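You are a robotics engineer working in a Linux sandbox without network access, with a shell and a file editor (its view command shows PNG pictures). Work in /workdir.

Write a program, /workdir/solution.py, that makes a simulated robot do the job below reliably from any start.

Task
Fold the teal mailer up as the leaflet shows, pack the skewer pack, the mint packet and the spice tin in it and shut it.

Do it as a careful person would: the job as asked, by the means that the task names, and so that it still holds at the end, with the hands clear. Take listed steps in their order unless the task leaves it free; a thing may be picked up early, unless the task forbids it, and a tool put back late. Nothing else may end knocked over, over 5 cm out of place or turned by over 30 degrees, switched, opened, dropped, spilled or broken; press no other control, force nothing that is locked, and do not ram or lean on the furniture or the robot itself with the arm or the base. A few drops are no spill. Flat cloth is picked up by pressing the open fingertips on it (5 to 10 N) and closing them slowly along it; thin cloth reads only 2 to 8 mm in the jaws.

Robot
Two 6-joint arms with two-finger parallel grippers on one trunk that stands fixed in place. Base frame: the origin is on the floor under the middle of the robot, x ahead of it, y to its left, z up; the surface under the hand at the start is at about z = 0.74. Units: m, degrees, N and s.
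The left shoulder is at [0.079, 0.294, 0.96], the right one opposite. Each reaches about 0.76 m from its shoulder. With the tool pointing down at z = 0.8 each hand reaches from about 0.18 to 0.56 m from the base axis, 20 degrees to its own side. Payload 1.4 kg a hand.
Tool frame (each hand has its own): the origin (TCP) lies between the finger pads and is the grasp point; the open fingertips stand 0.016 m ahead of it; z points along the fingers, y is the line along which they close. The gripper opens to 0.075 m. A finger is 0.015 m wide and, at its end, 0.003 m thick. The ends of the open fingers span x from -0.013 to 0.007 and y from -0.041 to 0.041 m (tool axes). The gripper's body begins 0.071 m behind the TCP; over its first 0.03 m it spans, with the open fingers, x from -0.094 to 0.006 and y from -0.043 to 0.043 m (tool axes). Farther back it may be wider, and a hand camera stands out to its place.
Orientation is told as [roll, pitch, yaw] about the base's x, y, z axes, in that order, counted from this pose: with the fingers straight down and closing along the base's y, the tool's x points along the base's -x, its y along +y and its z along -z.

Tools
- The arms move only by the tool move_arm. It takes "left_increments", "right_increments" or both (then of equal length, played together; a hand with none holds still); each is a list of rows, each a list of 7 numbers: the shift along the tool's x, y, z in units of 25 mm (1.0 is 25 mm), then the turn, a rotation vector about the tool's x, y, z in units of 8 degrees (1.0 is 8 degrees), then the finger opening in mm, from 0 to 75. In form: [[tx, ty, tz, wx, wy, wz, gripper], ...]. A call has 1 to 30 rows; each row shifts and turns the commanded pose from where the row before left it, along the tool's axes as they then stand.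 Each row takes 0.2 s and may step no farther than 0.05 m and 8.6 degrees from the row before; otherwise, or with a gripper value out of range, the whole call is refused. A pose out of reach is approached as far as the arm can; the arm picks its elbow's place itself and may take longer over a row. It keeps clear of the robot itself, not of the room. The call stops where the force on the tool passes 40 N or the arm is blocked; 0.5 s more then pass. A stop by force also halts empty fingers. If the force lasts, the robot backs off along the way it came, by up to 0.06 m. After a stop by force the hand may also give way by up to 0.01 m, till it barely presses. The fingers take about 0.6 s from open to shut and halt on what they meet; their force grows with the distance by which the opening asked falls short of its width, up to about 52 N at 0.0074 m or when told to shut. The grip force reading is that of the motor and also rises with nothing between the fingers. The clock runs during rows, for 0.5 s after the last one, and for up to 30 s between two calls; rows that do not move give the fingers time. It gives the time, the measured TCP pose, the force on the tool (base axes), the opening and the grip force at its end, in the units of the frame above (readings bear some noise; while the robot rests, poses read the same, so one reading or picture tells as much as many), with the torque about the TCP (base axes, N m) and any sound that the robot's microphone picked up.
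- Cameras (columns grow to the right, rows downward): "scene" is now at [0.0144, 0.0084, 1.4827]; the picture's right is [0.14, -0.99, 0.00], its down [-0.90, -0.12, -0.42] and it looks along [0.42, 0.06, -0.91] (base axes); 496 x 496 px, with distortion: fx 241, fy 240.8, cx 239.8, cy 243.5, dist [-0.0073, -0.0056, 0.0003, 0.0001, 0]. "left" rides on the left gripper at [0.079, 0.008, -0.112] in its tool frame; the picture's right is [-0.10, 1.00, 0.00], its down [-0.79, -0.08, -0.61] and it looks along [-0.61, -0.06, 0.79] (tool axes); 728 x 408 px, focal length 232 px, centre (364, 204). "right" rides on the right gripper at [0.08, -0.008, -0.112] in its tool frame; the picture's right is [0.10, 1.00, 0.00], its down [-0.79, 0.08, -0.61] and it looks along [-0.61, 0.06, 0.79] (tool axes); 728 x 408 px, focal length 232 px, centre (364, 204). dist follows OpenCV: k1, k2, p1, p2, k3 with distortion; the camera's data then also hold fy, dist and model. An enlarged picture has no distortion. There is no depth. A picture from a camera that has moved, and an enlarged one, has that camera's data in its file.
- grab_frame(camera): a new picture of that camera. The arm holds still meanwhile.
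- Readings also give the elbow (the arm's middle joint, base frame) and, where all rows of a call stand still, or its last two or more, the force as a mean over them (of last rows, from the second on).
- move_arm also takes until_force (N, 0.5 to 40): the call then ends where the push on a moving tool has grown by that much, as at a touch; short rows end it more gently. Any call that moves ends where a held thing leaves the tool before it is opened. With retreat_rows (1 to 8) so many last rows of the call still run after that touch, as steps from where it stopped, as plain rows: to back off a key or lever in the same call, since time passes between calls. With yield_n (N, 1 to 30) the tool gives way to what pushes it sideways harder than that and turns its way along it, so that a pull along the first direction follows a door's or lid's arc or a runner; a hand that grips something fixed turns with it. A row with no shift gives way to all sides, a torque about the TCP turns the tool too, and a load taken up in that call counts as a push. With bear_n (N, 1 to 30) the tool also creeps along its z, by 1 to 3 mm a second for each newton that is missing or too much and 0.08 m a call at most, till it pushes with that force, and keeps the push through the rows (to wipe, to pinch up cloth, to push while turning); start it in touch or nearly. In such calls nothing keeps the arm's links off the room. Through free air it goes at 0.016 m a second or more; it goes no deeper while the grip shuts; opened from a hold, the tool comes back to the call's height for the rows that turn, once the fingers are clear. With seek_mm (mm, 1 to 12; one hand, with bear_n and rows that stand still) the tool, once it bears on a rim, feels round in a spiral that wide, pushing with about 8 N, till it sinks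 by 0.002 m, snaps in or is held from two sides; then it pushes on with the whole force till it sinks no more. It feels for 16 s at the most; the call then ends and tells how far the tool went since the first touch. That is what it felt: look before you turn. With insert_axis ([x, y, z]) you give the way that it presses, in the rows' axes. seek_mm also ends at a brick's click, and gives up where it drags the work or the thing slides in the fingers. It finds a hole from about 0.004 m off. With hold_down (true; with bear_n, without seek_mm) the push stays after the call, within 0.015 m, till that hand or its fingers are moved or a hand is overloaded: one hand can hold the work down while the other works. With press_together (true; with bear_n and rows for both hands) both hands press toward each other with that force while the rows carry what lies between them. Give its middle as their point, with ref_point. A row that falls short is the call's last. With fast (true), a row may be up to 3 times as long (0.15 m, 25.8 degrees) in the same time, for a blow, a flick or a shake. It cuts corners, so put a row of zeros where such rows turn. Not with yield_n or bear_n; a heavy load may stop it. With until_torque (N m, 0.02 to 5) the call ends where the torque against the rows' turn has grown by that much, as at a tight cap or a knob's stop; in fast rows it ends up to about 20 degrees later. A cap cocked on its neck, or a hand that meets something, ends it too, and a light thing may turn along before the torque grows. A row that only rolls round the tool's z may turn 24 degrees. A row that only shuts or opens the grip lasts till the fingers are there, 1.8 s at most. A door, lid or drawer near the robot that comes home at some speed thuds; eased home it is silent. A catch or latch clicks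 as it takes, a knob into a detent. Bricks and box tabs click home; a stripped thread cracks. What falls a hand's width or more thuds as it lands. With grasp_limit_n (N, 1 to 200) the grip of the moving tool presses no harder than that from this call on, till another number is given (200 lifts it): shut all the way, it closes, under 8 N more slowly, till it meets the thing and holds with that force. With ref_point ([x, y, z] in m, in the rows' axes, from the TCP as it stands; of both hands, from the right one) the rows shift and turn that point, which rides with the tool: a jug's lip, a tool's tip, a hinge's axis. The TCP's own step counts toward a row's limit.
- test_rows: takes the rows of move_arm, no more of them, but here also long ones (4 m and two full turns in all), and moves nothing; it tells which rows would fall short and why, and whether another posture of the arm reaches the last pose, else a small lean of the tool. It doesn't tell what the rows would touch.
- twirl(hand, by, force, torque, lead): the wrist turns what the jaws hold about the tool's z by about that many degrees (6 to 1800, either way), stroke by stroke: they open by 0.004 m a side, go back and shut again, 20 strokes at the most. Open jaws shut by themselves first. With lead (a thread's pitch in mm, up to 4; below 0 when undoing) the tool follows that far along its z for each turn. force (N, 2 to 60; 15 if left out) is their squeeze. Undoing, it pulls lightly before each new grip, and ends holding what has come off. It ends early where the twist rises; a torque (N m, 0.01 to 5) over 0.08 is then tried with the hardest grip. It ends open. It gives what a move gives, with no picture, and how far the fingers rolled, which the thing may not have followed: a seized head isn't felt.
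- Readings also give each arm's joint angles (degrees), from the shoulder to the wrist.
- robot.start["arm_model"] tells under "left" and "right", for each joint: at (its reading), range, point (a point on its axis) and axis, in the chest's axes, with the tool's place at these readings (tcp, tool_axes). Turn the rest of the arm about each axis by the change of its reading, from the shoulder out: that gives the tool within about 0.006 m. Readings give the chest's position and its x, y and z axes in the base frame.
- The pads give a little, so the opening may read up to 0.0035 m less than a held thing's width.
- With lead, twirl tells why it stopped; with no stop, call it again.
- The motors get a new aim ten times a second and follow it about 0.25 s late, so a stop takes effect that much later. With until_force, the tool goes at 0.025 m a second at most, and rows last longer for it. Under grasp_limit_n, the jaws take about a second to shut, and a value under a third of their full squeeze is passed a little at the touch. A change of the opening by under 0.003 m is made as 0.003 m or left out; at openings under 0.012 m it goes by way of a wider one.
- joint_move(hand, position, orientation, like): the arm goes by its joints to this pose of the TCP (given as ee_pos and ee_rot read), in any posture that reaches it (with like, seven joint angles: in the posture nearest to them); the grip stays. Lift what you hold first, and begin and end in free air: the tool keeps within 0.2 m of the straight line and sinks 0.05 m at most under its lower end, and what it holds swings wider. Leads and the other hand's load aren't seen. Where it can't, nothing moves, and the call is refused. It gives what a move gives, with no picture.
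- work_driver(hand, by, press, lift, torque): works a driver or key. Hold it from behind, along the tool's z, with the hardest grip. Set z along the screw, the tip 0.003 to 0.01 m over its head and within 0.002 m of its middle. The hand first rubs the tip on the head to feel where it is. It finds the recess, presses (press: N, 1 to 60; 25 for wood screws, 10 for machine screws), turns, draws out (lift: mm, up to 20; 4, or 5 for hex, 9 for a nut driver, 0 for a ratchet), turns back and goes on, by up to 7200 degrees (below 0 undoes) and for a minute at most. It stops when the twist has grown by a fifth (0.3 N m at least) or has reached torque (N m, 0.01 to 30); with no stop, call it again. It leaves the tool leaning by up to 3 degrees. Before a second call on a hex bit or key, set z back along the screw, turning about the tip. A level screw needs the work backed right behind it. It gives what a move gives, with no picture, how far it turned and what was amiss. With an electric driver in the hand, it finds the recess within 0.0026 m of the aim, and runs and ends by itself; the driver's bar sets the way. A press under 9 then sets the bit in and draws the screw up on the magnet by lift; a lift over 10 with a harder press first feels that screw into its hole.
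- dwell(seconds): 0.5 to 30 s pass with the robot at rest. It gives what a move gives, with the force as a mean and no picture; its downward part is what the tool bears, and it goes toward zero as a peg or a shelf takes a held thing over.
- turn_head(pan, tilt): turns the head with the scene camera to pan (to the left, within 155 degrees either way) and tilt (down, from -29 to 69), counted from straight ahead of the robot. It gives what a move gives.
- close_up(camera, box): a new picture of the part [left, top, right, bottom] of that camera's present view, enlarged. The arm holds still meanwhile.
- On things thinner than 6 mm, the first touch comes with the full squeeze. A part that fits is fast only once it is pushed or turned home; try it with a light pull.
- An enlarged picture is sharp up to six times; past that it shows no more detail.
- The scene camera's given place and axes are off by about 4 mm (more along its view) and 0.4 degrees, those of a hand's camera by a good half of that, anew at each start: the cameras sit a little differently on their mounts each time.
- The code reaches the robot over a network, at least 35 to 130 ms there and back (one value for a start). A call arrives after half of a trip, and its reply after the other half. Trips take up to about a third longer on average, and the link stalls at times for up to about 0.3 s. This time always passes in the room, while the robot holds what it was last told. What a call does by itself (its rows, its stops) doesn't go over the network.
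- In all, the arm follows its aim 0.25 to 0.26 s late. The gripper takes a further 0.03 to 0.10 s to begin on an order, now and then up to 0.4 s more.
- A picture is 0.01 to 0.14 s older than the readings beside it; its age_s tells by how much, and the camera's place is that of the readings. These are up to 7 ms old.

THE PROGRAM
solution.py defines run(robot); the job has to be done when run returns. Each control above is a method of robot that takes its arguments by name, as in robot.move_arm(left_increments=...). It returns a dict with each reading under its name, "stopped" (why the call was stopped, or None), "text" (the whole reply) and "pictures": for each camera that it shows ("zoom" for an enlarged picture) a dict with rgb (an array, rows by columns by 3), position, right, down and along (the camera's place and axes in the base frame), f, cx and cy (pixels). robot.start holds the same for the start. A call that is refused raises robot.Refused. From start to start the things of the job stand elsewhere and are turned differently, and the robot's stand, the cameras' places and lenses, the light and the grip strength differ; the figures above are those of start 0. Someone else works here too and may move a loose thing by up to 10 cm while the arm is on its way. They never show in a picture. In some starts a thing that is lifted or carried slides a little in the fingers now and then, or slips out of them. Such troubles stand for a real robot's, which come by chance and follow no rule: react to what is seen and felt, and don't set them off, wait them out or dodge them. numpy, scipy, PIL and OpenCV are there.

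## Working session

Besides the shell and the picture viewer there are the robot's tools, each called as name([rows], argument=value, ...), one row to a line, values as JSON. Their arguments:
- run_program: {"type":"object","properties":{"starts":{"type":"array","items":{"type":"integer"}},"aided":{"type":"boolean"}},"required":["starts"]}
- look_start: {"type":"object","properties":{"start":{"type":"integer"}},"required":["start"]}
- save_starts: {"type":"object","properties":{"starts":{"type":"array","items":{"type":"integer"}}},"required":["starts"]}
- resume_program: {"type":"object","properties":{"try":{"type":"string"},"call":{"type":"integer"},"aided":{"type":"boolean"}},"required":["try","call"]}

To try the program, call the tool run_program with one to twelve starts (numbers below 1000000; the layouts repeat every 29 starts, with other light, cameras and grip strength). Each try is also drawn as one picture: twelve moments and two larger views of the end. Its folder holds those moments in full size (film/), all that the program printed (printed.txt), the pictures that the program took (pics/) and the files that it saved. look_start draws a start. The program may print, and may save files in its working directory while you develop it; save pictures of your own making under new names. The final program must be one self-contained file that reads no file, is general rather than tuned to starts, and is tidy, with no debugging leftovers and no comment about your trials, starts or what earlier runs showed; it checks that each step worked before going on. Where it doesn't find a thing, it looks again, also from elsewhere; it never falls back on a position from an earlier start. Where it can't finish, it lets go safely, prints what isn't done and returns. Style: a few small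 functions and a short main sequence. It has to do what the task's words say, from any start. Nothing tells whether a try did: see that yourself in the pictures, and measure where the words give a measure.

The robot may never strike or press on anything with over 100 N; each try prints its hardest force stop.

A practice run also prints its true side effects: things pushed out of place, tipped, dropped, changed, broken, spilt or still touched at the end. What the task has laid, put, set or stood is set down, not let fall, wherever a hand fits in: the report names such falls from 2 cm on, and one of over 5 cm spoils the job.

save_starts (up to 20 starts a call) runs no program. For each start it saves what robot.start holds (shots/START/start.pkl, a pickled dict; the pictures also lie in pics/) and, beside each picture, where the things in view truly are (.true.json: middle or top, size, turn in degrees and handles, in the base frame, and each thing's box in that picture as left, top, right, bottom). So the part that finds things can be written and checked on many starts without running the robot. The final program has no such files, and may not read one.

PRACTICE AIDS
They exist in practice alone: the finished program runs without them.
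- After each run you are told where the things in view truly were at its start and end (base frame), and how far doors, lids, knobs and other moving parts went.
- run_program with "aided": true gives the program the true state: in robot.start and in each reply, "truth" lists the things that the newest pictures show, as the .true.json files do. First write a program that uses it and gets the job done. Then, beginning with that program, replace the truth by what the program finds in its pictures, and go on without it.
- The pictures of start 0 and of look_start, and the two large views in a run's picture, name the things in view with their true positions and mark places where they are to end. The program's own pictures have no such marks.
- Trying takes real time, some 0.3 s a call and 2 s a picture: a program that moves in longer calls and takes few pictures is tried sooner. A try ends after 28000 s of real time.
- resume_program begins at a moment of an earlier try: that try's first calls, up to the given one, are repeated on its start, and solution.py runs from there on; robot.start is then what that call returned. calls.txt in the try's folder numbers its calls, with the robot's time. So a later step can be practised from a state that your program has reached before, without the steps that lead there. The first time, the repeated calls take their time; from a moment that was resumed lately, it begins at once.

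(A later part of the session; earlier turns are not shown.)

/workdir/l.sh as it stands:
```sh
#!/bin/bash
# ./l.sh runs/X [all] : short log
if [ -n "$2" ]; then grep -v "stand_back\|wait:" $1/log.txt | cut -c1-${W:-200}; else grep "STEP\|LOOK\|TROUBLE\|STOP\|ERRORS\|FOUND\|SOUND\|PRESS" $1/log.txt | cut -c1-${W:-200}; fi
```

run_program(starts=[1,2,4,5,7,9,10,11,12,15,17,18], aided=true)

```text
start 1: the program ran to its end; ended at 1100 s after 663 calls; force stops 1, the hardest at 40 N; side effects: none; picture: runs/086_start1/film.png
truly, at the start (base frame, m): teal mailer middle [0.425, -0.05, 0.741], turned -51.0 degrees; skewer pack middle [0.471, -0.347, 0.748], turned -76.0 degrees; teal mailer inside top [0.428, -0.048, 0.743], turned -51.0 degrees; mint packet middle [0.618, 0.282, 0.748], turned 119.0 degrees; spice tin middle [0.443, 0.344, 0.748], turned -146.0 degrees; teal mailer front wall middle [0.349, -0.111, 0.741], turned to 0.0 degrees (shut 90.0, open 0.0); teal mailer left inner wall middle [0.29, 0.119, 0.741], turned to 0.0 degrees (shut 90.0, open 0.0); teal mailer left front ear middle [0.271, -0.01, 0.741], turned to -0.0 degrees (shut 90.0, open 0.0); teal mailer left wall top middle [0.314, 0.089, 0.741], turned to 0.0 degrees (shut 90.0, open 0.0); teal mailer left back ear middle [0.42, 0.109, 0.741], turned to 0.0 degrees (shut 90.0, open 0.0); teal mailer left outer wall middle [0.338, 0.058, 0.741], turned to 0.0 degrees (shut 90.0, open 0.0); teal mailer right front ear middle [0.43, -0.21, 0.741], turned to -0.0 degrees (shut 90.0, open 0.0); teal mailer left lid wing middle [0.501, 0.163, 0.741], turned to 0.0 degrees (shut 90.0, open 0.0); teal mailer right outer wall middle [0.512, -0.159, 0.741], turned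 to 0.0 degrees (shut 90.0, open 0.0); teal mailer back wall middle [0.501, 0.011, 0.741], turned to -0.0 degrees (shut 90.0, open 0.0); teal mailer right wall top middle [0.536, -0.189, 0.741], turned to 0.0 degrees (shut 90.0, open 0.0)
truly, at the end (base frame, m): teal mailer middle [0.424, 0.0, 0.741], turned -93.0 degrees; skewer pack middle [0.422, 0.004, 0.751], turned 79.0 degrees; teal mailer inside top [0.428, 0.0, 0.743], turned -93.0 degrees; mint packet middle [0.422, 0.008, 0.767], turned 97.0 degrees
truly, parts that move: teal mailer front wall turns from 90 (shut) to 0 (open) degrees: 0 at the start, -0.1 to 141.5 on the way, 89.5 at the end; teal mailer left inner wall turns from 90 (shut) to 0 (open) degrees: 0 at the start, 0 to 110.1 on the way, 99.1 at the end; teal mailer left front ear turns from 90 (shut) to 0 (open) degrees: -0 at the start, -10.8 to 156.4 on the way, 89.6 at the end; teal mailer left wall top turns from 90 (shut) to 0 (open) degrees: 0 at the start, -0.1 to 92.4 on the way, 80.3 at the end; teal mailer left back ear turns from 90 (shut) to 0 (open) degrees: 0 at the start, -20.7 to 156 on the way, 89.6 at the end; teal mailer left outer wall turns from 90 (shut) to 0 (open) degrees: 0 at the start, 0 to 90.7 on the way, 89.7 at the end; teal mailer right front ear turns from 90 (shut) to 0 (open) degrees: -0 at the start, -10.8 to 161 on the way, 89.6 at the end; teal mailer left lid wing turns from 90 (shut) to 0 (open) degrees: 0 at the start, -0.6 to 148.3 on the way, 89 at the end
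The mailer is folded, packed and shut.

start 2: the program ran to its end; ended at 1268 s after 777 calls; force stops 0; side effects: none; picture: runs/086_start2/film.png
truly, at the start (base frame, m): teal mailer middle [0.342, 0.116, 0.741], turned -82.0 degrees; skewer pack middle [0.456, -0.317, 0.748], turned -125.0 degrees; teal mailer inside top [0.346, 0.116, 0.743], turned -82.0 degrees; mint packet middle [0.419, 0.545, 0.748], turned 84.0 degrees; spice tin middle [0.465, 0.362, 0.748], turned 34.0 degrees; teal mailer right front ear middle [0.265, -0.024, 0.741], turned to -0.0 degrees (shut 90.0, open 0.0); teal mailer front wall middle [0.246, 0.102, 0.741], turned to 0.0 degrees (shut 90.0, open 0.0); teal mailer right outer wall middle [0.361, -0.022, 0.741], turned to 0.0 degrees (shut 90.0, open 0.0); teal mailer right wall top middle [0.367, -0.061, 0.741], turned to 0.0 degrees (shut 90.0, open 0.0); teal mailer left inner wall middle [0.312, 0.33, 0.741], turned to 0.0 degrees (shut 90.0, open 0.0); teal mailer left wall top middle [0.318, 0.292, 0.741], turned to 0.0 degrees (shut 90.0, open 0.0); teal mailer right inner wall middle [0.372, -0.099, 0.741], turned to 0.0 degrees (shut 90.0, open 0.0); teal mailer left outer wall middle [0.323, 0.253, 0.741], turned to 0.0 degrees (shut 90.0, open 0.0); teal mailer left front ear middle [0.23, 0.229, 0.741], turned to -0.0 degrees (shut 90.0, open 0.0); teal mailer right back ear middle [0.455, 0.002, 0.741], turned to 0.0 degrees (shut 90.0, open 0.0); teal mailer back wall middle [0.438, 0.129, 0.741], turned to -0.0 degrees (shut 90.0, open 0.0)
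truly, at the end (base frame, m): teal mailer middle [0.429, -0.001, 0.741], turned -93.0 degrees; skewer pack middle [0.427, -0.004, 0.751], turned -101.0 degrees; teal mailer inside top [0.433, -0.001, 0.743], turned -93.0 degrees
truly, parts that move: teal mailer right front ear turns from 90 (shut) to 0 (open) degrees: -0 at the start, -9.6 to 155.5 on the way, 89.6 at the end; teal mailer front wall turns from 90 (shut) to 0 (open) degrees: 0 at the start, -0.4 to 140.9 on the way, 89.4 at the end; teal mailer right outer wall turns from 90 (shut) to 0 (open) degrees: 0 at the start, 0 to 90.4 on the way, 89.6 at the end; teal mailer right wall top turns from 90 (shut) to 0 (open) degrees: 0 at the start, -0.1 to 99.6 on the way, 86 at the end; teal mailer left inner wall turns from 90 (shut) to 0 (open) degrees: 0 at the start, 0 to 115.7 on the way, 100 at the end; teal mailer left wall top turns from 90 (shut) to 0 (open) degrees: 0 at the start, 0 to 80.4 on the way, 79.3 at the end; teal mailer right inner wall turns from 90 (shut) to 0 (open) degrees: 0 at the start, -0.3 to 109.2 on the way, 93.4 at the end; teal mailer left outer wall turns from 90 (shut) to 0 (open) degrees: 0 at the start, -1.8 to 91 on the way, 89.7 at the end
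the front edge has not risen
the front wall does not stand
the fingers missed the front wall
the front wall does not stand
The mailer is folded, packed and shut.

start 4: the program ran to its end; ended at 1064 s after 668 calls; force stops 0; side effects: none; picture: runs/086_start4/film.png
truly, at the start (base frame, m): teal mailer middle [0.422, 0.166, 0.741], turned -91.0 degrees; skewer pack middle [0.426, -0.286, 0.748], turned 159.0 degrees; teal mailer inside top [0.426, 0.166, 0.743], turned -91.0 degrees; mint packet middle [0.247, 0.558, 0.748], turned -118.0 degrees; spice tin middle [0.267, 0.382, 0.748], turned -159.0 degrees; teal mailer right front ear middle [0.325, 0.039, 0.741], turned to -0.0 degrees (shut 90.0, open 0.0); teal mailer right outer wall middle [0.421, 0.027, 0.741], turned to 0.0 degrees (shut 90.0, open 0.0); teal mailer front wall middle [0.325, 0.167, 0.741], turned to 0.0 degrees (shut 90.0, open 0.0); teal mailer right wall top middle [0.421, -0.012, 0.741], turned to 0.0 degrees (shut 90.0, open 0.0); teal mailer right inner wall middle [0.42, -0.05, 0.741], turned to 0.0 degrees (shut 90.0, open 0.0); teal mailer left front ear middle [0.328, 0.294, 0.741], turned to -0.0 degrees (shut 90.0, open 0.0); teal mailer left wall top middle [0.424, 0.344, 0.741], turned to 0.0 degrees (shut 90.0, open 0.0); teal mailer left outer wall middle [0.423, 0.305, 0.741], turned to 0.0 degrees (shut 90.0, open 0.0); teal mailer left inner wall middle [0.424, 0.382, 0.741], turned to 0.0 degrees (shut 90.0, open 0.0); teal mailer right back ear middle [0.517, 0.037, 0.741], turned to 0.0 degrees (shut 90.0, open 0.0); teal mailer back wall middle [0.519, 0.165, 0.741], turned to -0.0 degrees (shut 90.0, open 0.0)
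truly, at the end (base frame, m): teal mailer middle [0.445, 0.009, 0.741], turned -94.0 degrees; skewer pack middle [0.441, 0.006, 0.751], turned -103.0 degrees; teal mailer inside top [0.449, 0.008, 0.743], turned -94.0 degrees
truly, parts that move: teal mailer right front ear turns from 90 (shut) to 0 (open) degrees: -0 at the start, -16.6 to 157 on the way, 89.6 at the end; teal mailer right outer wall turns from 90 (shut) to 0 (open) degrees: 0 at the start, 0 to 90.4 on the way, 89.6 at the end; teal mailer front wall turns from 90 (shut) to 0 (open) degrees: 0 at the start, 0 to 143.8 on the way, 89.3 at the end; teal mailer right wall top turns from 90 (shut) to 0 (open) degrees: 0 at the start, -0.1 to 99.6 on the way, 85.3 at the end; teal mailer right inner wall turns from 90 (shut) to 0 (open) degrees: 0 at the start, -0.2 to 99.7 on the way, 94.1 at the end; teal mailer left front ear turns from 90 (shut) to 0 (open) degrees: -0 at the start, -16.6 to 159.4 on the way, 89.6 at the end; teal mailer left wall top turns from 90 (shut) to 0 (open) degrees: 0 at the start, 0 to 80.3 on the way, 79.5 at the end; teal mailer left outer wall turns from 90 (shut) to 0 (open) degrees: 0 at the start, -1.6 to 91 on the way, 89.7 at the end
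The mailer is folded, packed and shut.

start 5: the program ran to its end; ended at 1259 s after 783 calls; force stops 1, the hardest at 40 N; side effects: none; picture: runs/086_start5/film.png
truly, at the start (base frame, m): teal mailer middle [0.432, -0.043, 0.741], turned -80.0 degrees; skewer pack middle [0.382, -0.407, 0.748], turned 131.0 degrees; teal mailer inside top [0.436, -0.042, 0.743], turned -80.0 degrees; mint packet middle [0.415, 0.325, 0.748], turned 6.0 degrees; spice tin middle [0.584, 0.208, 0.748], turned -37.0 degrees; teal mailer front wall middle [0.337, -0.06, 0.741], turned to 0.0 degrees (shut 90.0, open 0.0); teal mailer right front ear middle [0.36, -0.185, 0.741], turned to -0.0 degrees (shut 90.0, open 0.0); teal mailer left front ear middle [0.315, 0.066, 0.741], turned to -0.0 degrees (shut 90.0, open 0.0); teal mailer right outer wall middle [0.457, -0.179, 0.741], turned to 0.0 degrees (shut 90.0, open 0.0); teal mailer left inner wall middle [0.393, 0.17, 0.741], turned to 0.0 degrees (shut 90.0, open 0.0); teal mailer left wall top middle [0.4, 0.132, 0.741], turned to 0.0 degrees (shut 90.0, open 0.0); teal mailer left outer wall middle [0.407, 0.094, 0.741], turned to 0.0 degrees (shut 90.0, open 0.0); teal mailer right wall top middle [0.464, -0.218, 0.741], turned to 0.0 degrees (shut 90.0, open 0.0); teal mailer right inner wall middle [0.47, -0.255, 0.741], turned to 0.0 degrees (shut 90.0, open 0.0); teal mailer right back ear middle [0.549, -0.151, 0.741], turned to 0.0 degrees (shut 90.0, open 0.0); teal mailer back wall middle [0.527, -0.025, 0.741], turned to -0.0 degrees (shut 90.0, open 0.0)
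truly, at the end (base frame, m): teal mailer middle [0.436, -0.006, 0.741], turned -91.0 degrees; skewer pack middle [0.438, -0.008, 0.751], turned -99.0 degrees; teal mailer inside top [0.44, -0.006, 0.743], turned -91.0 degrees; spice tin middle [0.435, -0.002, 0.783], turned -81.0 degrees
truly, parts that move: teal mailer front wall turns from 90 (shut) to 0 (open) degrees: 0 at the start, 0 to 139.3 on the way, 89.3 at the end; teal mailer right front ear turns from 90 (shut) to 0 (open) degrees: -0 at the start, -6.7 to 158.6 on the way, 89.6 at the end; teal mailer left front ear turns from 90 (shut) to 0 (open) degrees: -0 at the start, -6.7 to 156.1 on the way, 89.6 at the end; teal mailer right outer wall turns from 90 (shut) to 0 (open) degrees: 0 at the start, 0 to 90.4 on the way, 89.7 at the end; teal mailer left inner wall turns from 90 (shut) to 0 (open) degrees: 0 at the start, -0.1 to 110.4 on the way, 99.9 at the end; teal mailer left wall top turns from 90 (shut) to 0 (open) degrees: 0 at the start, 0 to 88.3 on the way, 79.4 at the end; teal mailer left outer wall turns from 90 (shut) to 0 (open) degrees: 0 at the start, 0 to 90.9 on the way, 89.7 at the end; teal mailer right wall top turns from 90 (shut) to 0 (open) degrees: 0 at the start, -0.2 to 99.7 on the way, 81.5 at the end
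the fingers missed the tuck flap
a wing has not stayed in
the lid is not shut
The mailer is folded, packed and shut.

start 7: the program ran to its end; ended at 1118 s after 698 calls; force stops 0; side effects: none; picture: runs/086_start7/film.png
truly, at the start (base frame, m): teal mailer middle [0.357, 0.09, 0.741], turned -69.0 degrees; skewer pack middle [0.517, -0.263, 0.748], turned 42.0 degrees; teal mailer inside top [0.361, 0.091, 0.743], turned -69.0 degrees; mint packet middle [0.575, 0.37, 0.748], turned -6.0 degrees; spice tin middle [0.272, 0.435, 0.748], turned -25.0 degrees; teal mailer right front ear middle [0.315, -0.064, 0.741], turned to -0.0 degrees (shut 90.0, open 0.0); teal mailer front wall middle [0.267, 0.054, 0.741], turned to 0.0 degrees (shut 90.0, open 0.0); teal mailer left inner wall middle [0.278, 0.291, 0.741], turned to 0.0 degrees (shut 90.0, open 0.0); teal mailer left back ear middle [0.399, 0.244, 0.741], turned to 0.0 degrees (shut 90.0, open 0.0); teal mailer left wall top middle [0.292, 0.255, 0.741], turned to 0.0 degrees (shut 90.0, open 0.0); teal mailer right outer wall middle [0.408, -0.039, 0.741], turned to 0.0 degrees (shut 90.0, open 0.0); teal mailer left outer wall middle [0.306, 0.219, 0.741], turned to 0.0 degrees (shut 90.0, open 0.0); teal mailer left lid wing middle [0.493, 0.271, 0.741], turned to 0.0 degrees (shut 90.0, open 0.0); teal mailer right wall top middle [0.422, -0.076, 0.741], turned to 0.0 degrees (shut 90.0, open 0.0); teal mailer right inner wall middle [0.436, -0.111, 0.741], turned to 0.0 degrees (shut 90.0, open 0.0); teal mailer left front ear middle [0.221, 0.174, 0.741], turned to -0.0 degrees (shut 90.0, open 0.0)
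truly, at the end (base frame, m): teal mailer middle [0.422, 0.014, 0.741], turned -93.0 degrees; skewer pack middle [0.421, 0.011, 0.751], turned 78.0 degrees; teal mailer inside top [0.426, 0.013, 0.743], turned -93.0 degrees
truly, parts that move: teal mailer right front ear turns from 90 (shut) to 0 (open) degrees: -0 at the start, -10.2 to 158.4 on the way, 89.6 at the end; teal mailer front wall turns from 90 (shut) to 0 (open) degrees: 0 at the start, 0 to 141.2 on the way, 89.3 at the end; teal mailer left inner wall turns from 90 (shut) to 0 (open) degrees: 0 at the start, 0 to 113 on the way, 100.1 at the end; teal mailer left back ear turns from 90 (shut) to 0 (open) degrees: 0 at the start, -11.6 to 154.5 on the way, 89.6 at the end; teal mailer left wall top turns from 90 (shut) to 0 (open) degrees: 0 at the start, 0 to 79.9 on the way, 79.2 at the end; teal mailer right outer wall turns from 90 (shut) to 0 (open) degrees: 0 at the start, 0 to 90.4 on the way, 89.7 at the end; teal mailer left outer wall turns from 90 (shut) to 0 (open) degrees: 0 at the start, -1.1 to 90.7 on the way, 89.7 at the end; teal mailer left lid wing turns from 90 (shut) to 0 (open) degrees: 0 at the start, 0 to 151.7 on the way, 89.2 at the end
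The mailer is folded, packed and shut.

start 9: the program ran to its end; ended at 1449 s after 940 calls; force stops 0; side effects: none; picture: runs/086_start9/film.png
truly, at the start (base frame, m): teal mailer middle [0.476, 0.097, 0.741], turned -56.0 degrees; skewer pack middle [0.321, -0.259, 0.748], turned -145.0 degrees; teal mailer inside top [0.479, 0.099, 0.743], turned -56.0 degrees; mint packet middle [0.425, 0.354, 0.748], turned 98.0 degrees; spice tin middle [0.381, 0.456, 0.748], turned 173.0 degrees; teal mailer left inner wall middle [0.354, 0.275, 0.741], turned to 0.0 degrees (shut 90.0, open 0.0); teal mailer left wall top middle [0.376, 0.244, 0.741], turned to 0.0 degrees (shut 90.0, open 0.0); teal mailer left outer wall middle [0.398, 0.212, 0.741], turned to 0.0 degrees (shut 90.0, open 0.0); teal mailer left front ear middle [0.325, 0.148, 0.741], turned to -0.0 degrees (shut 90.0, open 0.0); teal mailer left back ear middle [0.483, 0.256, 0.741], turned to 0.0 degrees (shut 90.0, open 0.0); teal mailer front wall middle [0.396, 0.042, 0.741], turned to 0.0 degrees (shut 90.0, open 0.0); teal mailer right front ear middle [0.468, -0.063, 0.741], turned to 0.0 degrees (shut 90.0, open 0.0); teal mailer back wall middle [0.556, 0.151, 0.741], turned to 0.0 degrees (shut 90.0, open 0.0); teal mailer left lid wing middle [0.568, 0.303, 0.741], turned to 0.0 degrees (shut 90.0, open 0.0); teal mailer right outer wall middle [0.554, -0.018, 0.741], turned to 0.0 degrees (shut 90.0, open 0.0); teal mailer lid middle [0.635, 0.205, 0.741], turned to 0.0 degrees (shut 90.0, open 0.0)
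truly, at the end (base frame, m): teal mailer middle [0.442, -0.001, 0.741], turned -91.0 degrees; skewer pack middle [0.443, -0.006, 0.751], turned -100.0 degrees; teal mailer inside top [0.446, -0.001, 0.743], turned -91.0 degrees
truly, parts that move: teal mailer left inner wall turns from 90 (shut) to 0 (open) degrees: 0 at the start, 0 to 111 on the way, 99.5 at the end; teal mailer left wall top turns from 90 (shut) to 0 (open) degrees: 0 at the start, -0.1 to 89.5 on the way, 79.9 at the end; teal mailer left outer wall turns from 90 (shut) to 0 (open) degrees: 0 at the start, 0 to 90.9 on the way, 89.7 at the end; teal mailer left front ear turns from 90 (shut) to 0 (open) degrees: -0 at the start, -11.7 to 158 on the way, 89.6 at the end; teal mailer left back ear turns from 90 (shut) to 0 (open) degrees: 0 at the start, -16.6 to 155.6 on the way, 89.6 at the end; teal mailer front wall turns from 90 (shut) to 0 (open) degrees: 0 at the start, -0.3 to 141.9 on the way, 89.3 at the end; teal mailer right front ear turns from 90 (shut) to 0 (open) degrees: 0 at the start, -11.7 to 158.5 on the way, 89.5 at the end; teal mailer back wall turns from 90 (shut) to 0 (open) degrees: 0 at the start, -0.1 to 143.8 on the way, 91.1 at the end
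the front edge has not risen
the front wall does not stand
the tabs of a side wall have not clicked home
the tabs of a side wall have not clicked home
The mailer is folded, packed and shut.

start 10: the program ran to its end; ended at 996 s after 681 calls; force stops 0; side effects: none; picture: runs/086_start10/film.png
truly, at the start (base frame, m): teal mailer middle [0.419, 0.002, 0.741], turned -88.0 degrees; skewer pack middle [0.475, -0.353, 0.748], turned 151.0 degrees; teal mailer inside top [0.423, 0.002, 0.743], turned -88.0 degrees; mint packet middle [0.658, 0.238, 0.748], turned -87.0 degrees; spice tin middle [0.412, 0.328, 0.748], turned -34.0 degrees; teal mailer left wall top middle [0.413, 0.179, 0.741], turned to 0.0 degrees (shut 90.0, open 0.0); teal mailer left front ear middle [0.319, 0.126, 0.741], turned to -0.0 degrees (shut 90.0, open 0.0); teal mailer left inner wall middle [0.411, 0.218, 0.741], turned to 0.0 degrees (shut 90.0, open 0.0); teal mailer left outer wall middle [0.414, 0.141, 0.741], turned to 0.0 degrees (shut 90.0, open 0.0); teal mailer right front ear middle [0.328, -0.129, 0.741], turned to -0.0 degrees (shut 90.0, open 0.0); teal mailer front wall middle [0.322, -0.002, 0.741], turned to 0.0 degrees (shut 90.0, open 0.0); teal mailer left back ear middle [0.51, 0.133, 0.741], turned to 0.0 degrees (shut 90.0, open 0.0); teal mailer right outer wall middle [0.424, -0.137, 0.741], turned to 0.0 degrees (shut 90.0, open 0.0); teal mailer right wall top middle [0.425, -0.176, 0.741], turned to 0.0 degrees (shut 90.0, open 0.0); teal mailer back wall middle [0.516, 0.005, 0.741], turned to -0.0 degrees (shut 90.0, open 0.0); teal mailer right inner wall middle [0.427, -0.214, 0.741], turned to 0.0 degrees (shut 90.0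, open 0.0)
truly, at the end (base frame, m): teal mailer middle [0.454, -0.015, 0.742], turned -82.0 degrees; skewer pack middle [0.476, -0.401, 0.748], turned 150.0 degrees; teal mailer inside top [0.458, -0.014, 0.743], turned -82.0 degrees; mint packet middle [0.477, 0.436, 0.748], turned -81.0 degrees; spice tin middle [0.354, 0.406, 0.748], turned -33.0 degrees
truly, parts that move: teal mailer left wall top turns from 90 (shut) to 0 (open) degrees: 0 at the start, 0 to 84.3 on the way, 46.6 at the end; teal mailer left front ear turns from 90 (shut) to 0 (open) degrees: -0 at the start, -11.8 to 154.6 on the way, 89.4 at the end; teal mailer left inner wall turns from 90 (shut) to 0 (open) degrees: 0 at the start, 0 to 110.5 on the way, 65.5 at the end; teal mailer left outer wall turns from 90 (shut) to 0 (open) degrees: 0 at the start, 0 to 90.7 on the way, 20.2 at the end; teal mailer right front ear turns from 90 (shut) to 0 (open) degrees: -0 at the start, -11.8 to 158.4 on the way, 52.7 at the end; teal mailer front wall turns from 90 (shut) to 0 (open) degrees: 0 at the start, 0 to 141.9 on the way, 67.8 at the end; teal mailer left back ear turns from 90 (shut) to 0 (open) degrees: 0 at the start, -14.2 to 154.4 on the way, 86.6 at the end; teal mailer right outer wall turns from 90 (shut) to 0 (open) degrees: 0 at the start, -16 to 2.3 on the way, -0 at the end
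the tabs of a side wall have not clicked home
a side wall does not stand
the fingers missed the front wall
a side wall does not stand
the fingers missed the front wall
a side wall does not stand
the fingers missed the front wall
a side wall does not stand
Not done: lock the left wall, lock the right wall, pack the skewer pack, pack the mint packet, pack the spice tin, fold the tuck flap, fold the left wing, fold the right wing, shut the lid

start 11: the program ran to its end; ended at 1506 s after 989 calls; force stops 7, the hardest at 40 N; side effects: none; picture: runs/086_start11/film.png
truly, at the start (base frame, m): teal mailer middle [0.374, 0.175, 0.741], turned -97.0 degrees; skewer pack middle [0.488, -0.242, 0.748], turned -116.0 degrees; teal mailer inside top [0.378, 0.175, 0.743], turned -97.0 degrees; mint packet middle [0.344, 0.565, 0.748], turned 4.0 degrees; spice tin middle [0.61, 0.451, 0.748], turned -164.0 degrees; teal mailer right front ear middle [0.264, 0.06, 0.741], turned to -0.0 degrees (shut 90.0, open 0.0); teal mailer right wall top middle [0.353, -0.001, 0.741], turned to 0.0 degrees (shut 90.0, open 0.0); teal mailer right outer wall middle [0.358, 0.037, 0.741], turned to 0.0 degrees (shut 90.0, open 0.0); teal mailer right inner wall middle [0.349, -0.039, 0.741], turned to 0.0 degrees (shut 90.0, open 0.0); teal mailer left front ear middle [0.294, 0.313, 0.741], turned to -0.0 degrees (shut 90.0, open 0.0); teal mailer left outer wall middle [0.39, 0.314, 0.741], turned to 0.0 degrees (shut 90.0, open 0.0); teal mailer left wall top middle [0.395, 0.352, 0.741], turned to 0.0 degrees (shut 90.0, open 0.0); teal mailer left inner wall middle [0.399, 0.39, 0.741], turned to 0.0 degrees (shut 90.0, open 0.0); teal mailer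 front wall middle [0.278, 0.187, 0.741], turned to 0.0 degrees (shut 90.0, open 0.0); teal mailer right back ear middle [0.454, 0.038, 0.741], turned to 0.0 degrees (shut 90.0, open 0.0); teal mailer left back ear middle [0.484, 0.291, 0.741], turned to 0.0 degrees (shut 90.0, open 0.0)
truly, at the end (base frame, m): teal mailer middle [0.43, 0.003, 0.741], turned -93.0 degrees; skewer pack middle [0.426, -0.001, 0.751], turned -102.0 degrees; teal mailer inside top [0.434, 0.003, 0.743], turned -93.0 degrees
truly, parts that move: teal mailer right front ear turns from 90 (shut) to 0 (open) degrees: -0 at the start, -16.8 to 157.9 on the way, 89.6 at the end; teal mailer right wall top turns from 90 (shut) to 0 (open) degrees: 0 at the start, -0.2 to 99.8 on the way, 80.3 at the end; teal mailer right outer wall turns from 90 (shut) to 0 (open) degrees: 0 at the start, -0.1 to 90.4 on the way, 89.7 at the end; teal mailer right inner wall turns from 90 (shut) to 0 (open) degrees: 0 at the start, -0.1 to 110.7 on the way, 99.1 at the end; teal mailer left front ear turns from 90 (shut) to 0 (open) degrees: -0 at the start, -14.9 to 159 on the way, 89.6 at the end; teal mailer left outer wall turns from 90 (shut) to 0 (open) degrees: 0 at the start, -10.7 to 91.4 on the way, 89.7 at the end; teal mailer left wall top turns from 90 (shut) to 0 (open) degrees: 0 at the start, -0.2 to 79.5 on the way, 78.7 at the end; teal mailer left inner wall turns from 90 (shut) to 0 (open) degrees: 0 at the start, -0.5 to 115.9 on the way, 100.6 at the end
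the arm stopped: right hand out of reach, approached as far as the arm can
the front wall does not stand
the fingers missed the front wall
the front wall does not stand
the arm stopped: stopped in row 2 (right hand): the force on the tool passed its limit at 40 N (the readings are from after the stop); the commanded pose is now the measured one
the arm stopped: stopped in row 1 (right hand): the force on the tool passed its limit at 40 N (the readings are from after the stop); the commanded pose is now the measured one
the back wall does not stand
the tabs of a side wall have not clicked home
The mailer is folded, packed and shut.

start 12: the program ran to its end; ended at 1096 s after 677 calls; force stops 2, the hardest at 40 N; side effects: none; picture: runs/086_start12/film.png
truly, at the start (base frame, m): teal mailer middle [0.276, 0.117, 0.741], turned -91.0 degrees; skewer pack middle [0.376, -0.327, 0.748], turned -115.0 degrees; teal mailer inside top [0.28, 0.117, 0.743], turned -91.0 degrees; mint packet middle [0.438, 0.386, 0.748], turned 128.0 degrees; spice tin middle [0.227, 0.463, 0.748], turned 122.0 degrees; teal mailer right outer wall middle [0.274, -0.022, 0.741], turned to 0.0 degrees (shut 90.0, open 0.0); teal mailer right front ear middle [0.178, -0.009, 0.741], turned to -0.0 degrees (shut 90.0, open 0.0); teal mailer right wall top middle [0.273, -0.061, 0.741], turned to 0.0 degrees (shut 90.0, open 0.0); teal mailer front wall middle [0.179, 0.119, 0.741], turned to 0.0 degrees (shut 90.0, open 0.0); teal mailer right back ear middle [0.37, -0.012, 0.741], turned to 0.0 degrees (shut 90.0, open 0.0); teal mailer back wall middle [0.373, 0.115, 0.741], turned to -0.0 degrees (shut 90.0, open 0.0); teal mailer right inner wall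 middle [0.273, -0.099, 0.741], turned to 0.0 degrees (shut 90.0, open 0.0); teal mailer left inner wall middle [0.28, 0.333, 0.741], turned to 0.0 degrees (shut 90.0, open 0.0); teal mailer left wall top middle [0.279, 0.295, 0.741], turned to 0.0 degrees (shut 90.0, open 0.0); teal mailer right lid wing middle [0.467, -0.005, 0.741], turned to 0.0 degrees (shut 90.0, open 0.0); teal mailer left outer wall middle [0.278, 0.256, 0.741], turned to 0.0 degrees (shut 90.0, open 0.0)
truly, at the end (base frame, m): teal mailer middle [0.414, -0.424, 0.794], turned -107.0 degrees; skewer pack middle [0.378, -0.43, 0.748], turned -114.0 degrees; teal mailer inside top [0.417, -0.425, 0.791], turned -107.0 degrees; mint packet middle [0.479, 0.436, 0.748], turned 128.0 degrees; spice tin middle [0.303, 0.505, 0.748], turned 121.0 degrees; teal mailer right front ear middle [0.396, -0.523, 0.84], turned to 90.1 degrees (shut 90.0, open 0.0); teal mailer right outer wall middle [0.399, -0.551, 0.808], turned to 50.1 degrees (shut 90.0, open 0.0); teal mailer right wall top middle [0.417, -0.582, 0.823], turned to 10.9 degrees (shut 90.0, open 0.0); teal mailer front wall middle [0.413, -0.423, 0.864], turned to 90.5 degrees (shut 90.0, open 0.0); teal mailer right inner wall middle [0.445, -0.564, 0.836], turned to 79.2 degrees (shut 90.0, open 0.0); teal mailer right back ear middle [0.429, -0.533, 0.782], turned to 90.1 degrees (shut 90.0, open 0.0); teal mailer left front ear middle [0.454, -0.331, 0.84], turned to 89.6 degrees (shut 90.0, open 0.0); teal mailer back wall middle [0.473, -0.442, 0.759], turned to 90.5 degrees (shut 90.0, open 0.0); teal mailer right lid wing middle [0.516, -0.579, 0.81], turned to -0.3 degrees (shut 90.0, open 0.0); teal mailer left outer wall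 middle [0.473, -0.334, 0.812], turned to 89.7 degrees (shut 90.0, open 0.0); teal mailer lid middle [0.55, -0.465, 0.81], turned to 1.6 degrees (shut 90.0, open 0.0)
truly, parts that move: teal mailer right outer wall turns from 90 (shut) to 0 (open) degrees: 0 at the start, -0.1 to 90.4 on the way, 50.1 at the end; teal mailer right front ear turns from 90 (shut) to 0 (open) degrees: -0 at the start, -6.4 to 166 on the way, 90.1 at the end; teal mailer right wall top turns from 90 (shut) to 0 (open) degrees: 0 at the start, -19.6 to 69.3 on the way, 10.9 at the end; teal mailer front wall turns from 90 (shut) to 0 (open) degrees: 0 at the start, 0 to 139.1 on the way, 90.5 at the end; teal mailer right back ear turns from 90 (shut) to 0 (open) degrees: 0 at the start, -16.1 to 165.5 on the way, 90.1 at the end; teal mailer back wall turns from 90 (shut) to 0 (open) degrees: -0 at the start, -0 to 143.5 on the way, 90.5 at the end; teal mailer right inner wall turns from 90 (shut) to 0 (open) degrees: 0 at the start, -0.1 to 133.2 on the way, 79.2 at the end; teal mailer left inner wall turns from 90 (shut) to 0 (open) degrees: 0 at the start, 0 to 112.9 on the way, 99.5 at the end
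a side wall does not stand
the arm stopped: stopped in row 6 (right hand): the force on the tool passed its limit at 40 N (the readings are from after the stop); the commanded pose is now the measured one
a side wall does not stand
the arm stopped: stopped in row 4 (left hand): the arm was blocked; the commanded pose is now the measured one
the mailer is not to be made out
the mailer is not to be made out
the mailer is not to be made out
the mailer is not to be made out
the mailer is not to be made out
Not done: lock the right wall, pack the skewer pack, pack the mint packet, pack the spice tin, fold the tuck flap, fold the left wing, fold the right wing, shut the lid

start 15: the program ran to its end; ended at 1180 s after 755 calls; force stops 0; side effects: none; picture: runs/086_start15/film.png
truly, at the start (base frame, m): teal mailer middle [0.331, -0.01, 0.741], turned -69.0 degrees; skewer pack middle [0.468, -0.355, 0.748], turned 27.0 degrees; teal mailer inside top [0.334, -0.009, 0.743], turned -69.0 degrees; mint packet middle [0.451, 0.279, 0.748], turned 37.0 degrees; spice tin middle [0.306, 0.408, 0.748], turned 66.0 degrees; teal mailer front wall middle [0.24, -0.044, 0.741], turned to 0.0 degrees (shut 90.0, open 0.0); teal mailer left back ear middle [0.375, 0.143, 0.741], turned to 0.0 degrees (shut 90.0, open 0.0); teal mailer left inner wall middle [0.255, 0.192, 0.741], turned to 0.0 degrees (shut 90.0, open 0.0); teal mailer left wall top middle [0.268, 0.156, 0.741], turned to 0.0 degrees (shut 90.0, open 0.0); teal mailer right front ear middle [0.286, -0.163, 0.741], turned to -0.0 degrees (shut 90.0, open 0.0); teal mailer left outer wall middle [0.282, 0.12, 0.741], turned to 0.0 degrees (shut 90.0, open 0.0); teal mailer right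 outer wall middle [0.38, -0.14, 0.741], turned to 0.0 degrees (shut 90.0, open 0.0); teal mailer left lid wing middle [0.469, 0.169, 0.741], turned to 0.0 degrees (shut 90.0, open 0.0); teal mailer right wall top middle [0.393, -0.177, 0.741], turned to 0.0 degrees (shut 90.0, open 0.0); teal mailer left front ear middle [0.196, 0.076, 0.741], turned to -0.0 degrees (shut 90.0, open 0.0); teal mailer back wall middle [0.422, 0.024, 0.741], turned to -0.0 degrees (shut 90.0, open 0.0)
truly, at the end (base frame, m): teal mailer middle [0.427, -0.001, 0.741], turned -89.0 degrees; skewer pack middle [0.426, -0.003, 0.751], turned 82.0 degrees; teal mailer inside top [0.431, -0.001, 0.743], turned -89.0 degrees
truly, parts that move: teal mailer front wall turns from 90 (shut) to 0 (open) degrees: 0 at the start, -0.1 to 140.2 on the way, 89.3 at the end; teal mailer left back ear turns from 90 (shut) to 0 (open) degrees: 0 at the start, -13 to 153.6 on the way, 89.6 at the end; teal mailer left inner wall turns from 90 (shut) to 0 (open) degrees: 0 at the start, 0 to 114.8 on the way, 97.4 at the end; teal mailer left wall top turns from 90 (shut) to 0 (open) degrees: 0 at the start, 0 to 82.9 on the way, 82 at the end; teal mailer right front ear turns from 90 (shut) to 0 (open) degrees: -0 at the start, -8.8 to 155 on the way, 89.6 at the end; teal mailer left outer wall turns from 90 (shut) to 0 (open) degrees: 0 at the start, -0.1 to 91.1 on the way, 89.7 at the end; teal mailer right outer wall turns from 90 (shut) to 0 (open) degrees: 0 at the start, 0 to 90.4 on the way, 89.6 at the end; teal mailer left lid wing turns from 90 (shut) to 0 (open) degrees: 0 at the start, 0 to 153.4 on the way, 89.2 at the end
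the skewer pack does not lie in the middle
The mailer is folded, packed and shut.

start 17: the program ran to its end; ended at 1285 s after 808 calls; force stops 0; side effects: none; picture: runs/086_start17/film.png
truly, at the start (base frame, m): teal mailer middle [0.267, -0.015, 0.741], turned -76.0 degrees; skewer pack middle [0.233, -0.336, 0.748], turned 104.0 degrees; teal mailer inside top [0.271, -0.014, 0.743], turned -76.0 degrees; mint packet middle [0.413, 0.429, 0.748], turned -60.0 degrees; spice tin middle [0.525, 0.231, 0.748], turned 63.0 degrees; teal mailer left back ear middle [0.329, 0.132, 0.741], turned to 0.0 degrees (shut 90.0, open 0.0); teal mailer left lid wing middle [0.426, 0.147, 0.741], turned to 0.0 degrees (shut 90.0, open 0.0); teal mailer right outer wall middle [0.301, -0.15, 0.741], turned to 0.0 degrees (shut 90.0, open 0.0); teal mailer left inner wall middle [0.215, 0.195, 0.741], turned to 0.0 degrees (shut 90.0, open 0.0); teal mailer left wall top middle [0.224, 0.158, 0.741], turned to 0.0 degrees (shut 90.0, open 0.0); teal mailer right back ear middle [0.391, -0.116, 0.741], turned to 0.0 degrees (shut 90.0, open 0.0); teal mailer right wall top middle [0.31, -0.188, 0.741], turned to 0.0 degrees (shut 90.0, open 0.0); teal mailer left outer wall middle [0.234, 0.12, 0.741], turned to 0.0 degrees (shut 90.0, open 0.0); teal mailer right inner wall middle [0.319, -0.225, 0.741], turned to 0.0 degrees (shut 90.0, open 0.0); teal mailer back wall middle [0.361, 0.008, 0.741], turned to -0.0 degrees (shut 90.0, open 0.0); teal mailer right front ear middle [0.205, -0.162, 0.741], turned to -0.0 degrees (shut 90.0, open 0.0)
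truly, at the end (base frame, m): teal mailer middle [0.424, 0.0, 0.741], turned -87.0 degrees; skewer pack middle [0.423, -0.003, 0.751], turned -96.0 degrees; teal mailer inside top [0.428, 0.0, 0.743], turned -87.0 degrees; spice tin middle [0.427, -0.001, 0.783], turned -78.0 degrees
truly, parts that move: teal mailer left back ear turns from 90 (shut) to 0 (open) degrees: 0 at the start, -16.4 to 155.3 on the way, 89.6 at the end; teal mailer left lid wing turns from 90 (shut) to 0 (open) degrees: 0 at the start, 0 to 156.2 on the way, 89.2 at the end; teal mailer right outer wall turns from 90 (shut) to 0 (open) degrees: 0 at the start, 0 to 90.4 on the way, 89.6 at the end; teal mailer left inner wall turns from 90 (shut) to 0 (open) degrees: 0 at the start, -0.1 to 111.1 on the way, 103.1 at the end; teal mailer left wall top turns from 90 (shut) to 0 (open) degrees: 0 at the start, 0 to 90.2 on the way, 76.2 at the end; teal mailer right back ear turns from 90 (shut) to 0 (open) degrees: 0 at the start, -16.4 to 154.9 on the way, 89.6 at the end; teal mailer right wall top turns from 90 (shut) to 0 (open) degrees: 0 at the start, -0.6 to 98.2 on the way, 85.1 at the end; teal mailer left outer wall turns from 90 (shut) to 0 (open) degrees: 0 at the start, 0 to 90.9 on the way, 89.8 at the end
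a side wall does not stand
The mailer is folded, packed and shut.

start 18: the program ran to its end; ended at 1324 s after 883 calls; force stops 0; side effects: none; picture: runs/086_start18/film.png
truly, at the start (base frame, m): teal mailer middle [0.5, 0.148, 0.741], turned 125.0 degrees; skewer pack middle [0.452, -0.221, 0.748], turned 52.0 degrees; teal mailer inside top [0.496, 0.146, 0.743], turned 125.0 degrees; mint packet middle [0.634, 0.36, 0.748], turned 46.0 degrees; spice tin middle [0.283, 0.408, 0.748], turned 171.0 degrees; teal mailer tuck flap middle [0.267, -0.016, 0.741], turned to -0.0 degrees (shut 90.0, open 0.0); teal mailer lid middle [0.342, 0.037, 0.741], turned to -0.0 degrees (shut 90.0, open 0.0); teal mailer right lid wing middle [0.274, 0.134, 0.741], turned to 0.0 degrees (shut 90.0, open 0.0); teal mailer right inner wall middle [0.375, 0.325, 0.741], turned to 0.0 degrees (shut 90.0, open 0.0); teal mailer left lid wing middle [0.411, -0.06, 0.741], turned to 0.0 degrees (shut 90.0, open 0.0); teal mailer right back ear middle [0.348, 0.197, 0.741], turned to 0.0 degrees (shut 90.0, open 0.0); teal mailer right wall top middle [0.397, 0.294, 0.741], turned to 0.0 degrees (shut 90.0, open 0.0); teal mailer back wall middle [0.42, 0.092, 0.741], turned to -0.0 degrees (shut 90.0, open 0.0); teal mailer right outer wall middle [0.42, 0.262, 0.741], turned to 0.0 degrees (shut 90.0, open 0.0); teal mailer left back ear middle [0.495, -0.011, 0.741], turned to 0.0 degrees (shut 90.0, open 0.0); teal mailer right front ear middle [0.504, 0.308, 0.741], turned to -0.0 degrees (shut 90.0, open 0.0)
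truly, at the end (base frame, m): teal mailer middle [0.443, 0.001, 0.741], turned -86.0 degrees; skewer pack middle [0.462, -0.415, 0.748], turned 51.0 degrees; teal mailer inside top [0.447, 0.001, 0.743], turned -86.0 degrees; mint packet middle [0.474, 0.43, 0.748], turned 45.0 degrees; spice tin middle [0.333, 0.449, 0.748], turned 170.0 degrees
truly, parts that move: teal mailer tuck flap turns from 90 (shut) to 0 (open) degrees: -0 at the start, -0 to 0.1 on the way, 0 at the end; teal mailer lid turns from 90 (shut) to 0 (open) degrees: -0 at the start, -3.3 to 8.5 on the way, 0.2 at the end; teal mailer right lid wing turns from 90 (shut) to 0 (open) degrees: 0 at the start, 0 to 0.2 on the way, 0.1 at the end; teal mailer right inner wall turns from 90 (shut) to 0 (open) degrees: 0 at the start, -6.6 to 113.6 on the way, 87.1 at the end; teal mailer left lid wing turns from 90 (shut) to 0 (open) degrees: 0 at the start, 0 to 29.2 on the way, 12 at the end; teal mailer right back ear turns from 90 (shut) to 0 (open) degrees: 0 at the start, -14.3 to 172 on the way, 106 at the end; teal mailer right wall top turns from 90 (shut) to 0 (open) degrees: 0 at the start, -0.2 to 157.1 on the way, 94.3 at the end; teal mailer back wall turns from 90 (shut) to 0 (open) degrees: -0 at the start, -0.1 to 142.8 on the way, 87.9 at the end
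a side wall does not stand
a side wall does not stand
a side wall does not stand
a side wall does not stand
a side wall does not stand
Not done: lock the right wall, pack the skewer pack, pack the mint packet, pack the spice tin, fold the tuck flap, fold the left wing, fold the right wing, shut the lid
```

```bash
cd /workdir
cat > sl.sh <<'EOF'
#!/bin/bash
# ./sl.sh runs/X from_time to_time : compact log slice
./l.sh $1 all | awk -v a=$2 -v b=$3 '{t=$1+0; if(t>0)T=t; if(T>=a&&T<=b)print}' | grep -v "reach:263\|relax:\|retreat" | sed -E 's/^ +//; s/:[0-9]+<[a-zA-Z_]+:[0-9]+//; s/STOP stopped in (row [0-9]+) \([a-z]+ hand\): (.{22}).*/STOP \2/' | cut -c1-${W:-135}
EOF
chmod +x sl.sh; ./l.sh runs/086_start10 | grep "STEP 9"; ./sl.sh runs/086_start10 0 9999 | sed -n '/STEP 9/,$p' | sed -n '/^[0-9]* roll_side/,$p' | head -90
```

```text
554 STEP 9 lock the left wall
593 roll_side L p14,259,37 e-4,-1,-5 w0 F1,1,3 |
594 reach L p15,257,14 e-4,-2,-2 w0 F-5,-2,4 |
599 roll_side L p20,222,19 e2,3,2 w0 F5,3,-5 | lO=2 lT=27 lI=6
602 follow L p21,205,60 e2,4,-2 w10 F5,3,-6 | lO=19 lT=32 lI=8
604 follow L p23,175,80 e4,4,1 w50 F1,4,5 | lO=44 lT=35
606 follow L p22,130,83 e3,3,1 w75 F1,3,5 | lO=69
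607 follow L p24,88,77 e4,3,5 w75 F-5,4,7 | lO=90 lI=10
610 follow L p27,79,67 e8,-1,9 w62 F-1,2,-4 | lFE=95 lT=66 lI=13
611 follow L p26,83,47 e8,-3,5 w40 F-5,5,3 | lBE=94 lT=80 lI=52
614 follow L p11,89,28 e-7,-3,-11 w37 F-5,4,3 | lFE=90 lBE=89 lT=84 lI=72
615 follow L p12,95,30 e-6,-1,-8 w32 F-7,6,1 | lI=82
617 follow L p14,99,31 e-4,0,-4 w25 F0,-3,7 | lFE=92 lBE=92 lT=72 lI=100 y=5
620 follow L p15,102,32 e-4,-1,-2 w18 F0,0,1 | lFE=90 lBE=90 lI=109  STOP the held thing left th
623 follow L p15,102,31 e-3,-1,-2 w18 F4,-5,0 |
626 press_home L p16,102,14 e-2,-2,-3 w18 F2,-2,21 | lT=69 x=433
627 ease R p11,-33,6 e4,2,1 w0 F-4,-4,6 |
628 unpin R p0,-66,108 e9,5,10 w0 F5,5,-1 |
629 over_wall R p-5,-103,145 e5,7,10 w0 F-2,1,-4 |
631 draw_walls_upright R p-31,-155,102 e-1,-5,-8 w0 F1,0,4 |
632 draw_walls_upright R p-45,-78,88 e-7,1,-4 w0 F1,-1,4 |
633 reach R p-40,-77,77 e-3,2,-3 w0 F2,-2,2 |
637 press R p-37,-79,67 e1,0,-1 w0 F2,0,8 |
638 follow R p-30,-79,65 e1,1,0 w0 F0,0,-1 | front=90 rFE=94  STOP the held thing left th
642 follow R p-30,-79,65 e1,0,-1 w0 F-1,2,-2 |
643 ease R p-30,-78,66 e1,1,1 w0 F-3,1,-5 | front=87
643 lift R p-26,-76,101 e5,3,6 w0 F-3,0,-2 | front=85 rFE=92
645 draw_walls_upright R p57,-83,95 e0,3,4 w0 F-6,-4,3 |
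646 reach R p56,-86,78 e-2,0,-1 w0 F2,-2,4 |
650 press R p54,-84,67 e-4,2,0 w0 F-2,-1,9 |
651 follow R p43,-83,64 e-5,3,-1 w0 F4,0,4 | back=91 rBE=83
652 ease R p45,-83,65 e-3,3,1 w0 F4,-1,-3 |
653 lift R p51,-83,97 e2,3,3 w0 F-2,-1,-3 | back=83
654 draw_walls_upright R p9,-173,130 e9,-3,0 w0 F-1,1,-5 | yaw=-2
656 press_home L p15,100,15 e-3,-4,-3 w18 F3,-1,14 | x=431
657 press_home L p15,99,15 e-3,-5,-3 w16 F5,-1,14 | y=2
659 press_home L p13,98,12 e-5,-3,-5 w18 F5,-4,16 | lI=107 x=428
661 over_wall R p-11,-102,136 e-1,8,1 w0 F-8,-3,-1 |
662 pin R p-16,-77,92 e-6,-6,-5 w0 F2,-1,3 |
664 reach R p2,-37,16 e-5,-3,-3 w0 F-6,-4,2 |
668 press R p4,-36,4 e-3,-2,-1 w0 F0,-2,20 |
670 press_home L p12,97,12 e-6,-3,-4 w18 F5,-3,17 |
672 press_home L p10,98,9 e-8,-4,-9 w16 F-3,5,26 |
674 press_home L p12,97,12 e-6,-2,-4 w17 F3,-3,17 |
676 press_home L p16,94,15 e-2,-5,-1 w17 F4,-3,10 |
677 ease L p18,92,17 e0,-6,1 w18 F1,-3,-4 |
678 grip L p19,93,17 e1,-6,1 w36 F3,-3,-2 |
681 fold_side_wall:1403 L p-38,219,132 e2,4,-8 w36 F-7,-3,0 |
682 ease R p7,-34,6 e0,0,1 w0 F1,-2,7 |
683 unpin R p-4,-67,101 e5,4,4 w0 F4,4,-1 |
684 over_wall R p-8,-105,140 e2,5,5 w0 F-3,0,-3 |
688 stand_by L p-43,215,136 e-3,0,-4 w0 F-6,-3,0 R p-39,-215,137 e1,0,-3 w0 F8,-1,0 |
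688 LOOK check_side_wall:1411 [426.8   0.5  -3.2] d-1,-3,0 front=86 back=82 lFE=90 lBE=90 lW=10 lO=89 lT=81(69) lI=85(107) rFE=94 rBE=8
TROUBLE the tabs of a side wall have not clicked home check_side_wall:1413
698 ease L p-65,235,171 e-1,-1,2 w14 F-1,-2,-2 |
704 ease R p-38,-238,169 e-2,0,0 w14 F-1,2,-4 |
710 stand_by L p-45,215,134 e-5,0,-6 w0 F-7,-1,-2 R p-40,-215,136 e0,0,-4 w0 F-6,1,0 |
714 over_wall R p-12,-107,136 e-2,3,1 w0 F-6,-4,0 |
715 pin R p-14,-77,92 e-4,-7,-5 w0 F2,-1,3 |
716 reach R p4,-36,19 e-3,-2,0 w0 F-7,-6,2 |
720 press R p4,-35,4 e-3,-1,-1 w0 F-2,-3,24 |
720 LOOK look_again [427.3   1.3  -3.1] d-2,-2,0 front=86 back=82 lFE=91 lBE=90 lW=10 lO=89 lT=81(69) lI=85(107) rFE=96(92) rBE=84 | 
723 roll_side L p12,86,116 e-6,-6,-6 w38 F-7,5,0 |
724 reach L p14,90,94 e-4,-2,-4 w38 F1,0,3 |
730 roll_side L p33,99,70 e15,8,23 w38 F0,0,9 | lBE=80 lO=46 lT=49 lI=68
731 follow L p40,99,68 e22,3,31 w33 F-6,5,9 | lT=52 lI=65 y=4
733 follow L p41,106,67 e23,7,33 w26 F0,-1,12 | lBE=78 lO=38 lT=55
735 follow L p41,112,65 e23,8,33 w19 F4,-3,6 | back=86 lBE=76 lO=28 lT=60
737 press_home L p37,117,55 e19,14,38 w20 F-7,1,30 | lO=26 lT=67 lI=58
738 ease R p7,-34,6 e0,1,1 w0 F-1,-3,9 |
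740 unpin R p-2,-65,104 e8,7,7 w0 F6,5,1 | rFE=13 x=434 y=11 base=25
741 over_wall R p-11,-105,136 e-1,5,1 w0 F-2,0,-3 | lT=62 lI=63 rFE=34
743 draw_walls_upright R p-27,-150,110 e3,0,0 w0 F-1,-1,6 | lT=58 lI=67 rO=-16
744 draw_walls_upright R p-36,-79,95 e0,0,4 w0 F0,-6,7 | lT=63 lI=62 rFE=88 rO=-3
745 reach R p-31,-75,88 e6,4,9 w0 F0,-3,8 | lT=65 lI=60 rFE=106
752 press R p-34,-83,60 e2,-4,-6 w0 F3,0,8 | lBE=72 lO=20 lT=75 lI=51 rFE=116 y=5 base=16
753 follow R p-33,-86,52 e-2,-8,-13 w0 F-6,-1,6 | base=14
754 ease R p-34,-85,52 e-2,-6,-12 w0 F-3,-1,1 |
755 lift R p-30,-81,95 e1,-2,0 w0 F-2,-1,-4 | rFE=92 y=7 base=19
757 draw_walls_upright R p47,-92,78 e-11,-5,-14 w0 F-8,-3,4 | lT=67 lI=59 rFE=75 rBE=81 x=454 y=0 yaw=5
758 reach R p55,-94,74 e-3,-7,-5 w0 F-2,-3,7 | lBE=70 rBE=79 x=459 y=-2 yaw=7
763 press R p58,-84,66 e1,3,-1 w0 F2,0,5 | lO=18 lT=69 lI=58 rFE=86 base=17
764 follow R p33,-89,47 e-15,-2,-17 w0 F6,1,-3 | front=70 lBE=65 lO=13 lT=72 lI=56 rFE=106 y=-6 base=12
765 ease R p38,-89,55 e-10,-2,-9 w0 F4,0,-6 | lT=70 lI=58 rFE=103
766 lift R p51,-84,102 e3,3,8 w0 F-1,-1,-4 | lT=68 lI=60 rFE=74
767 draw_walls_upright R p1,-171,132 e1,-1,2 w0 F-1,1,-5 | rFE=53
769 press_home L p39,129,42 e21,25,24 w21 F-4,3,25 | lT=66 lI=62
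771 press_home L p39,128,42 e21,25,25 w20 F-3,5,28 | lBE=62 lT=72 lI=57
773 press_home L p39,129,46 e21,27,29 w20 F0,0,23 | lT=59 lI=69
775 over_wall R p-17,-103,133 e-7,7,-2 w0 F-7,-3,-1 | front=68 lT=55 lI=73
776 pin R p-13,-71,94 e-4,0,-3 w0 F2,0,4 |
```

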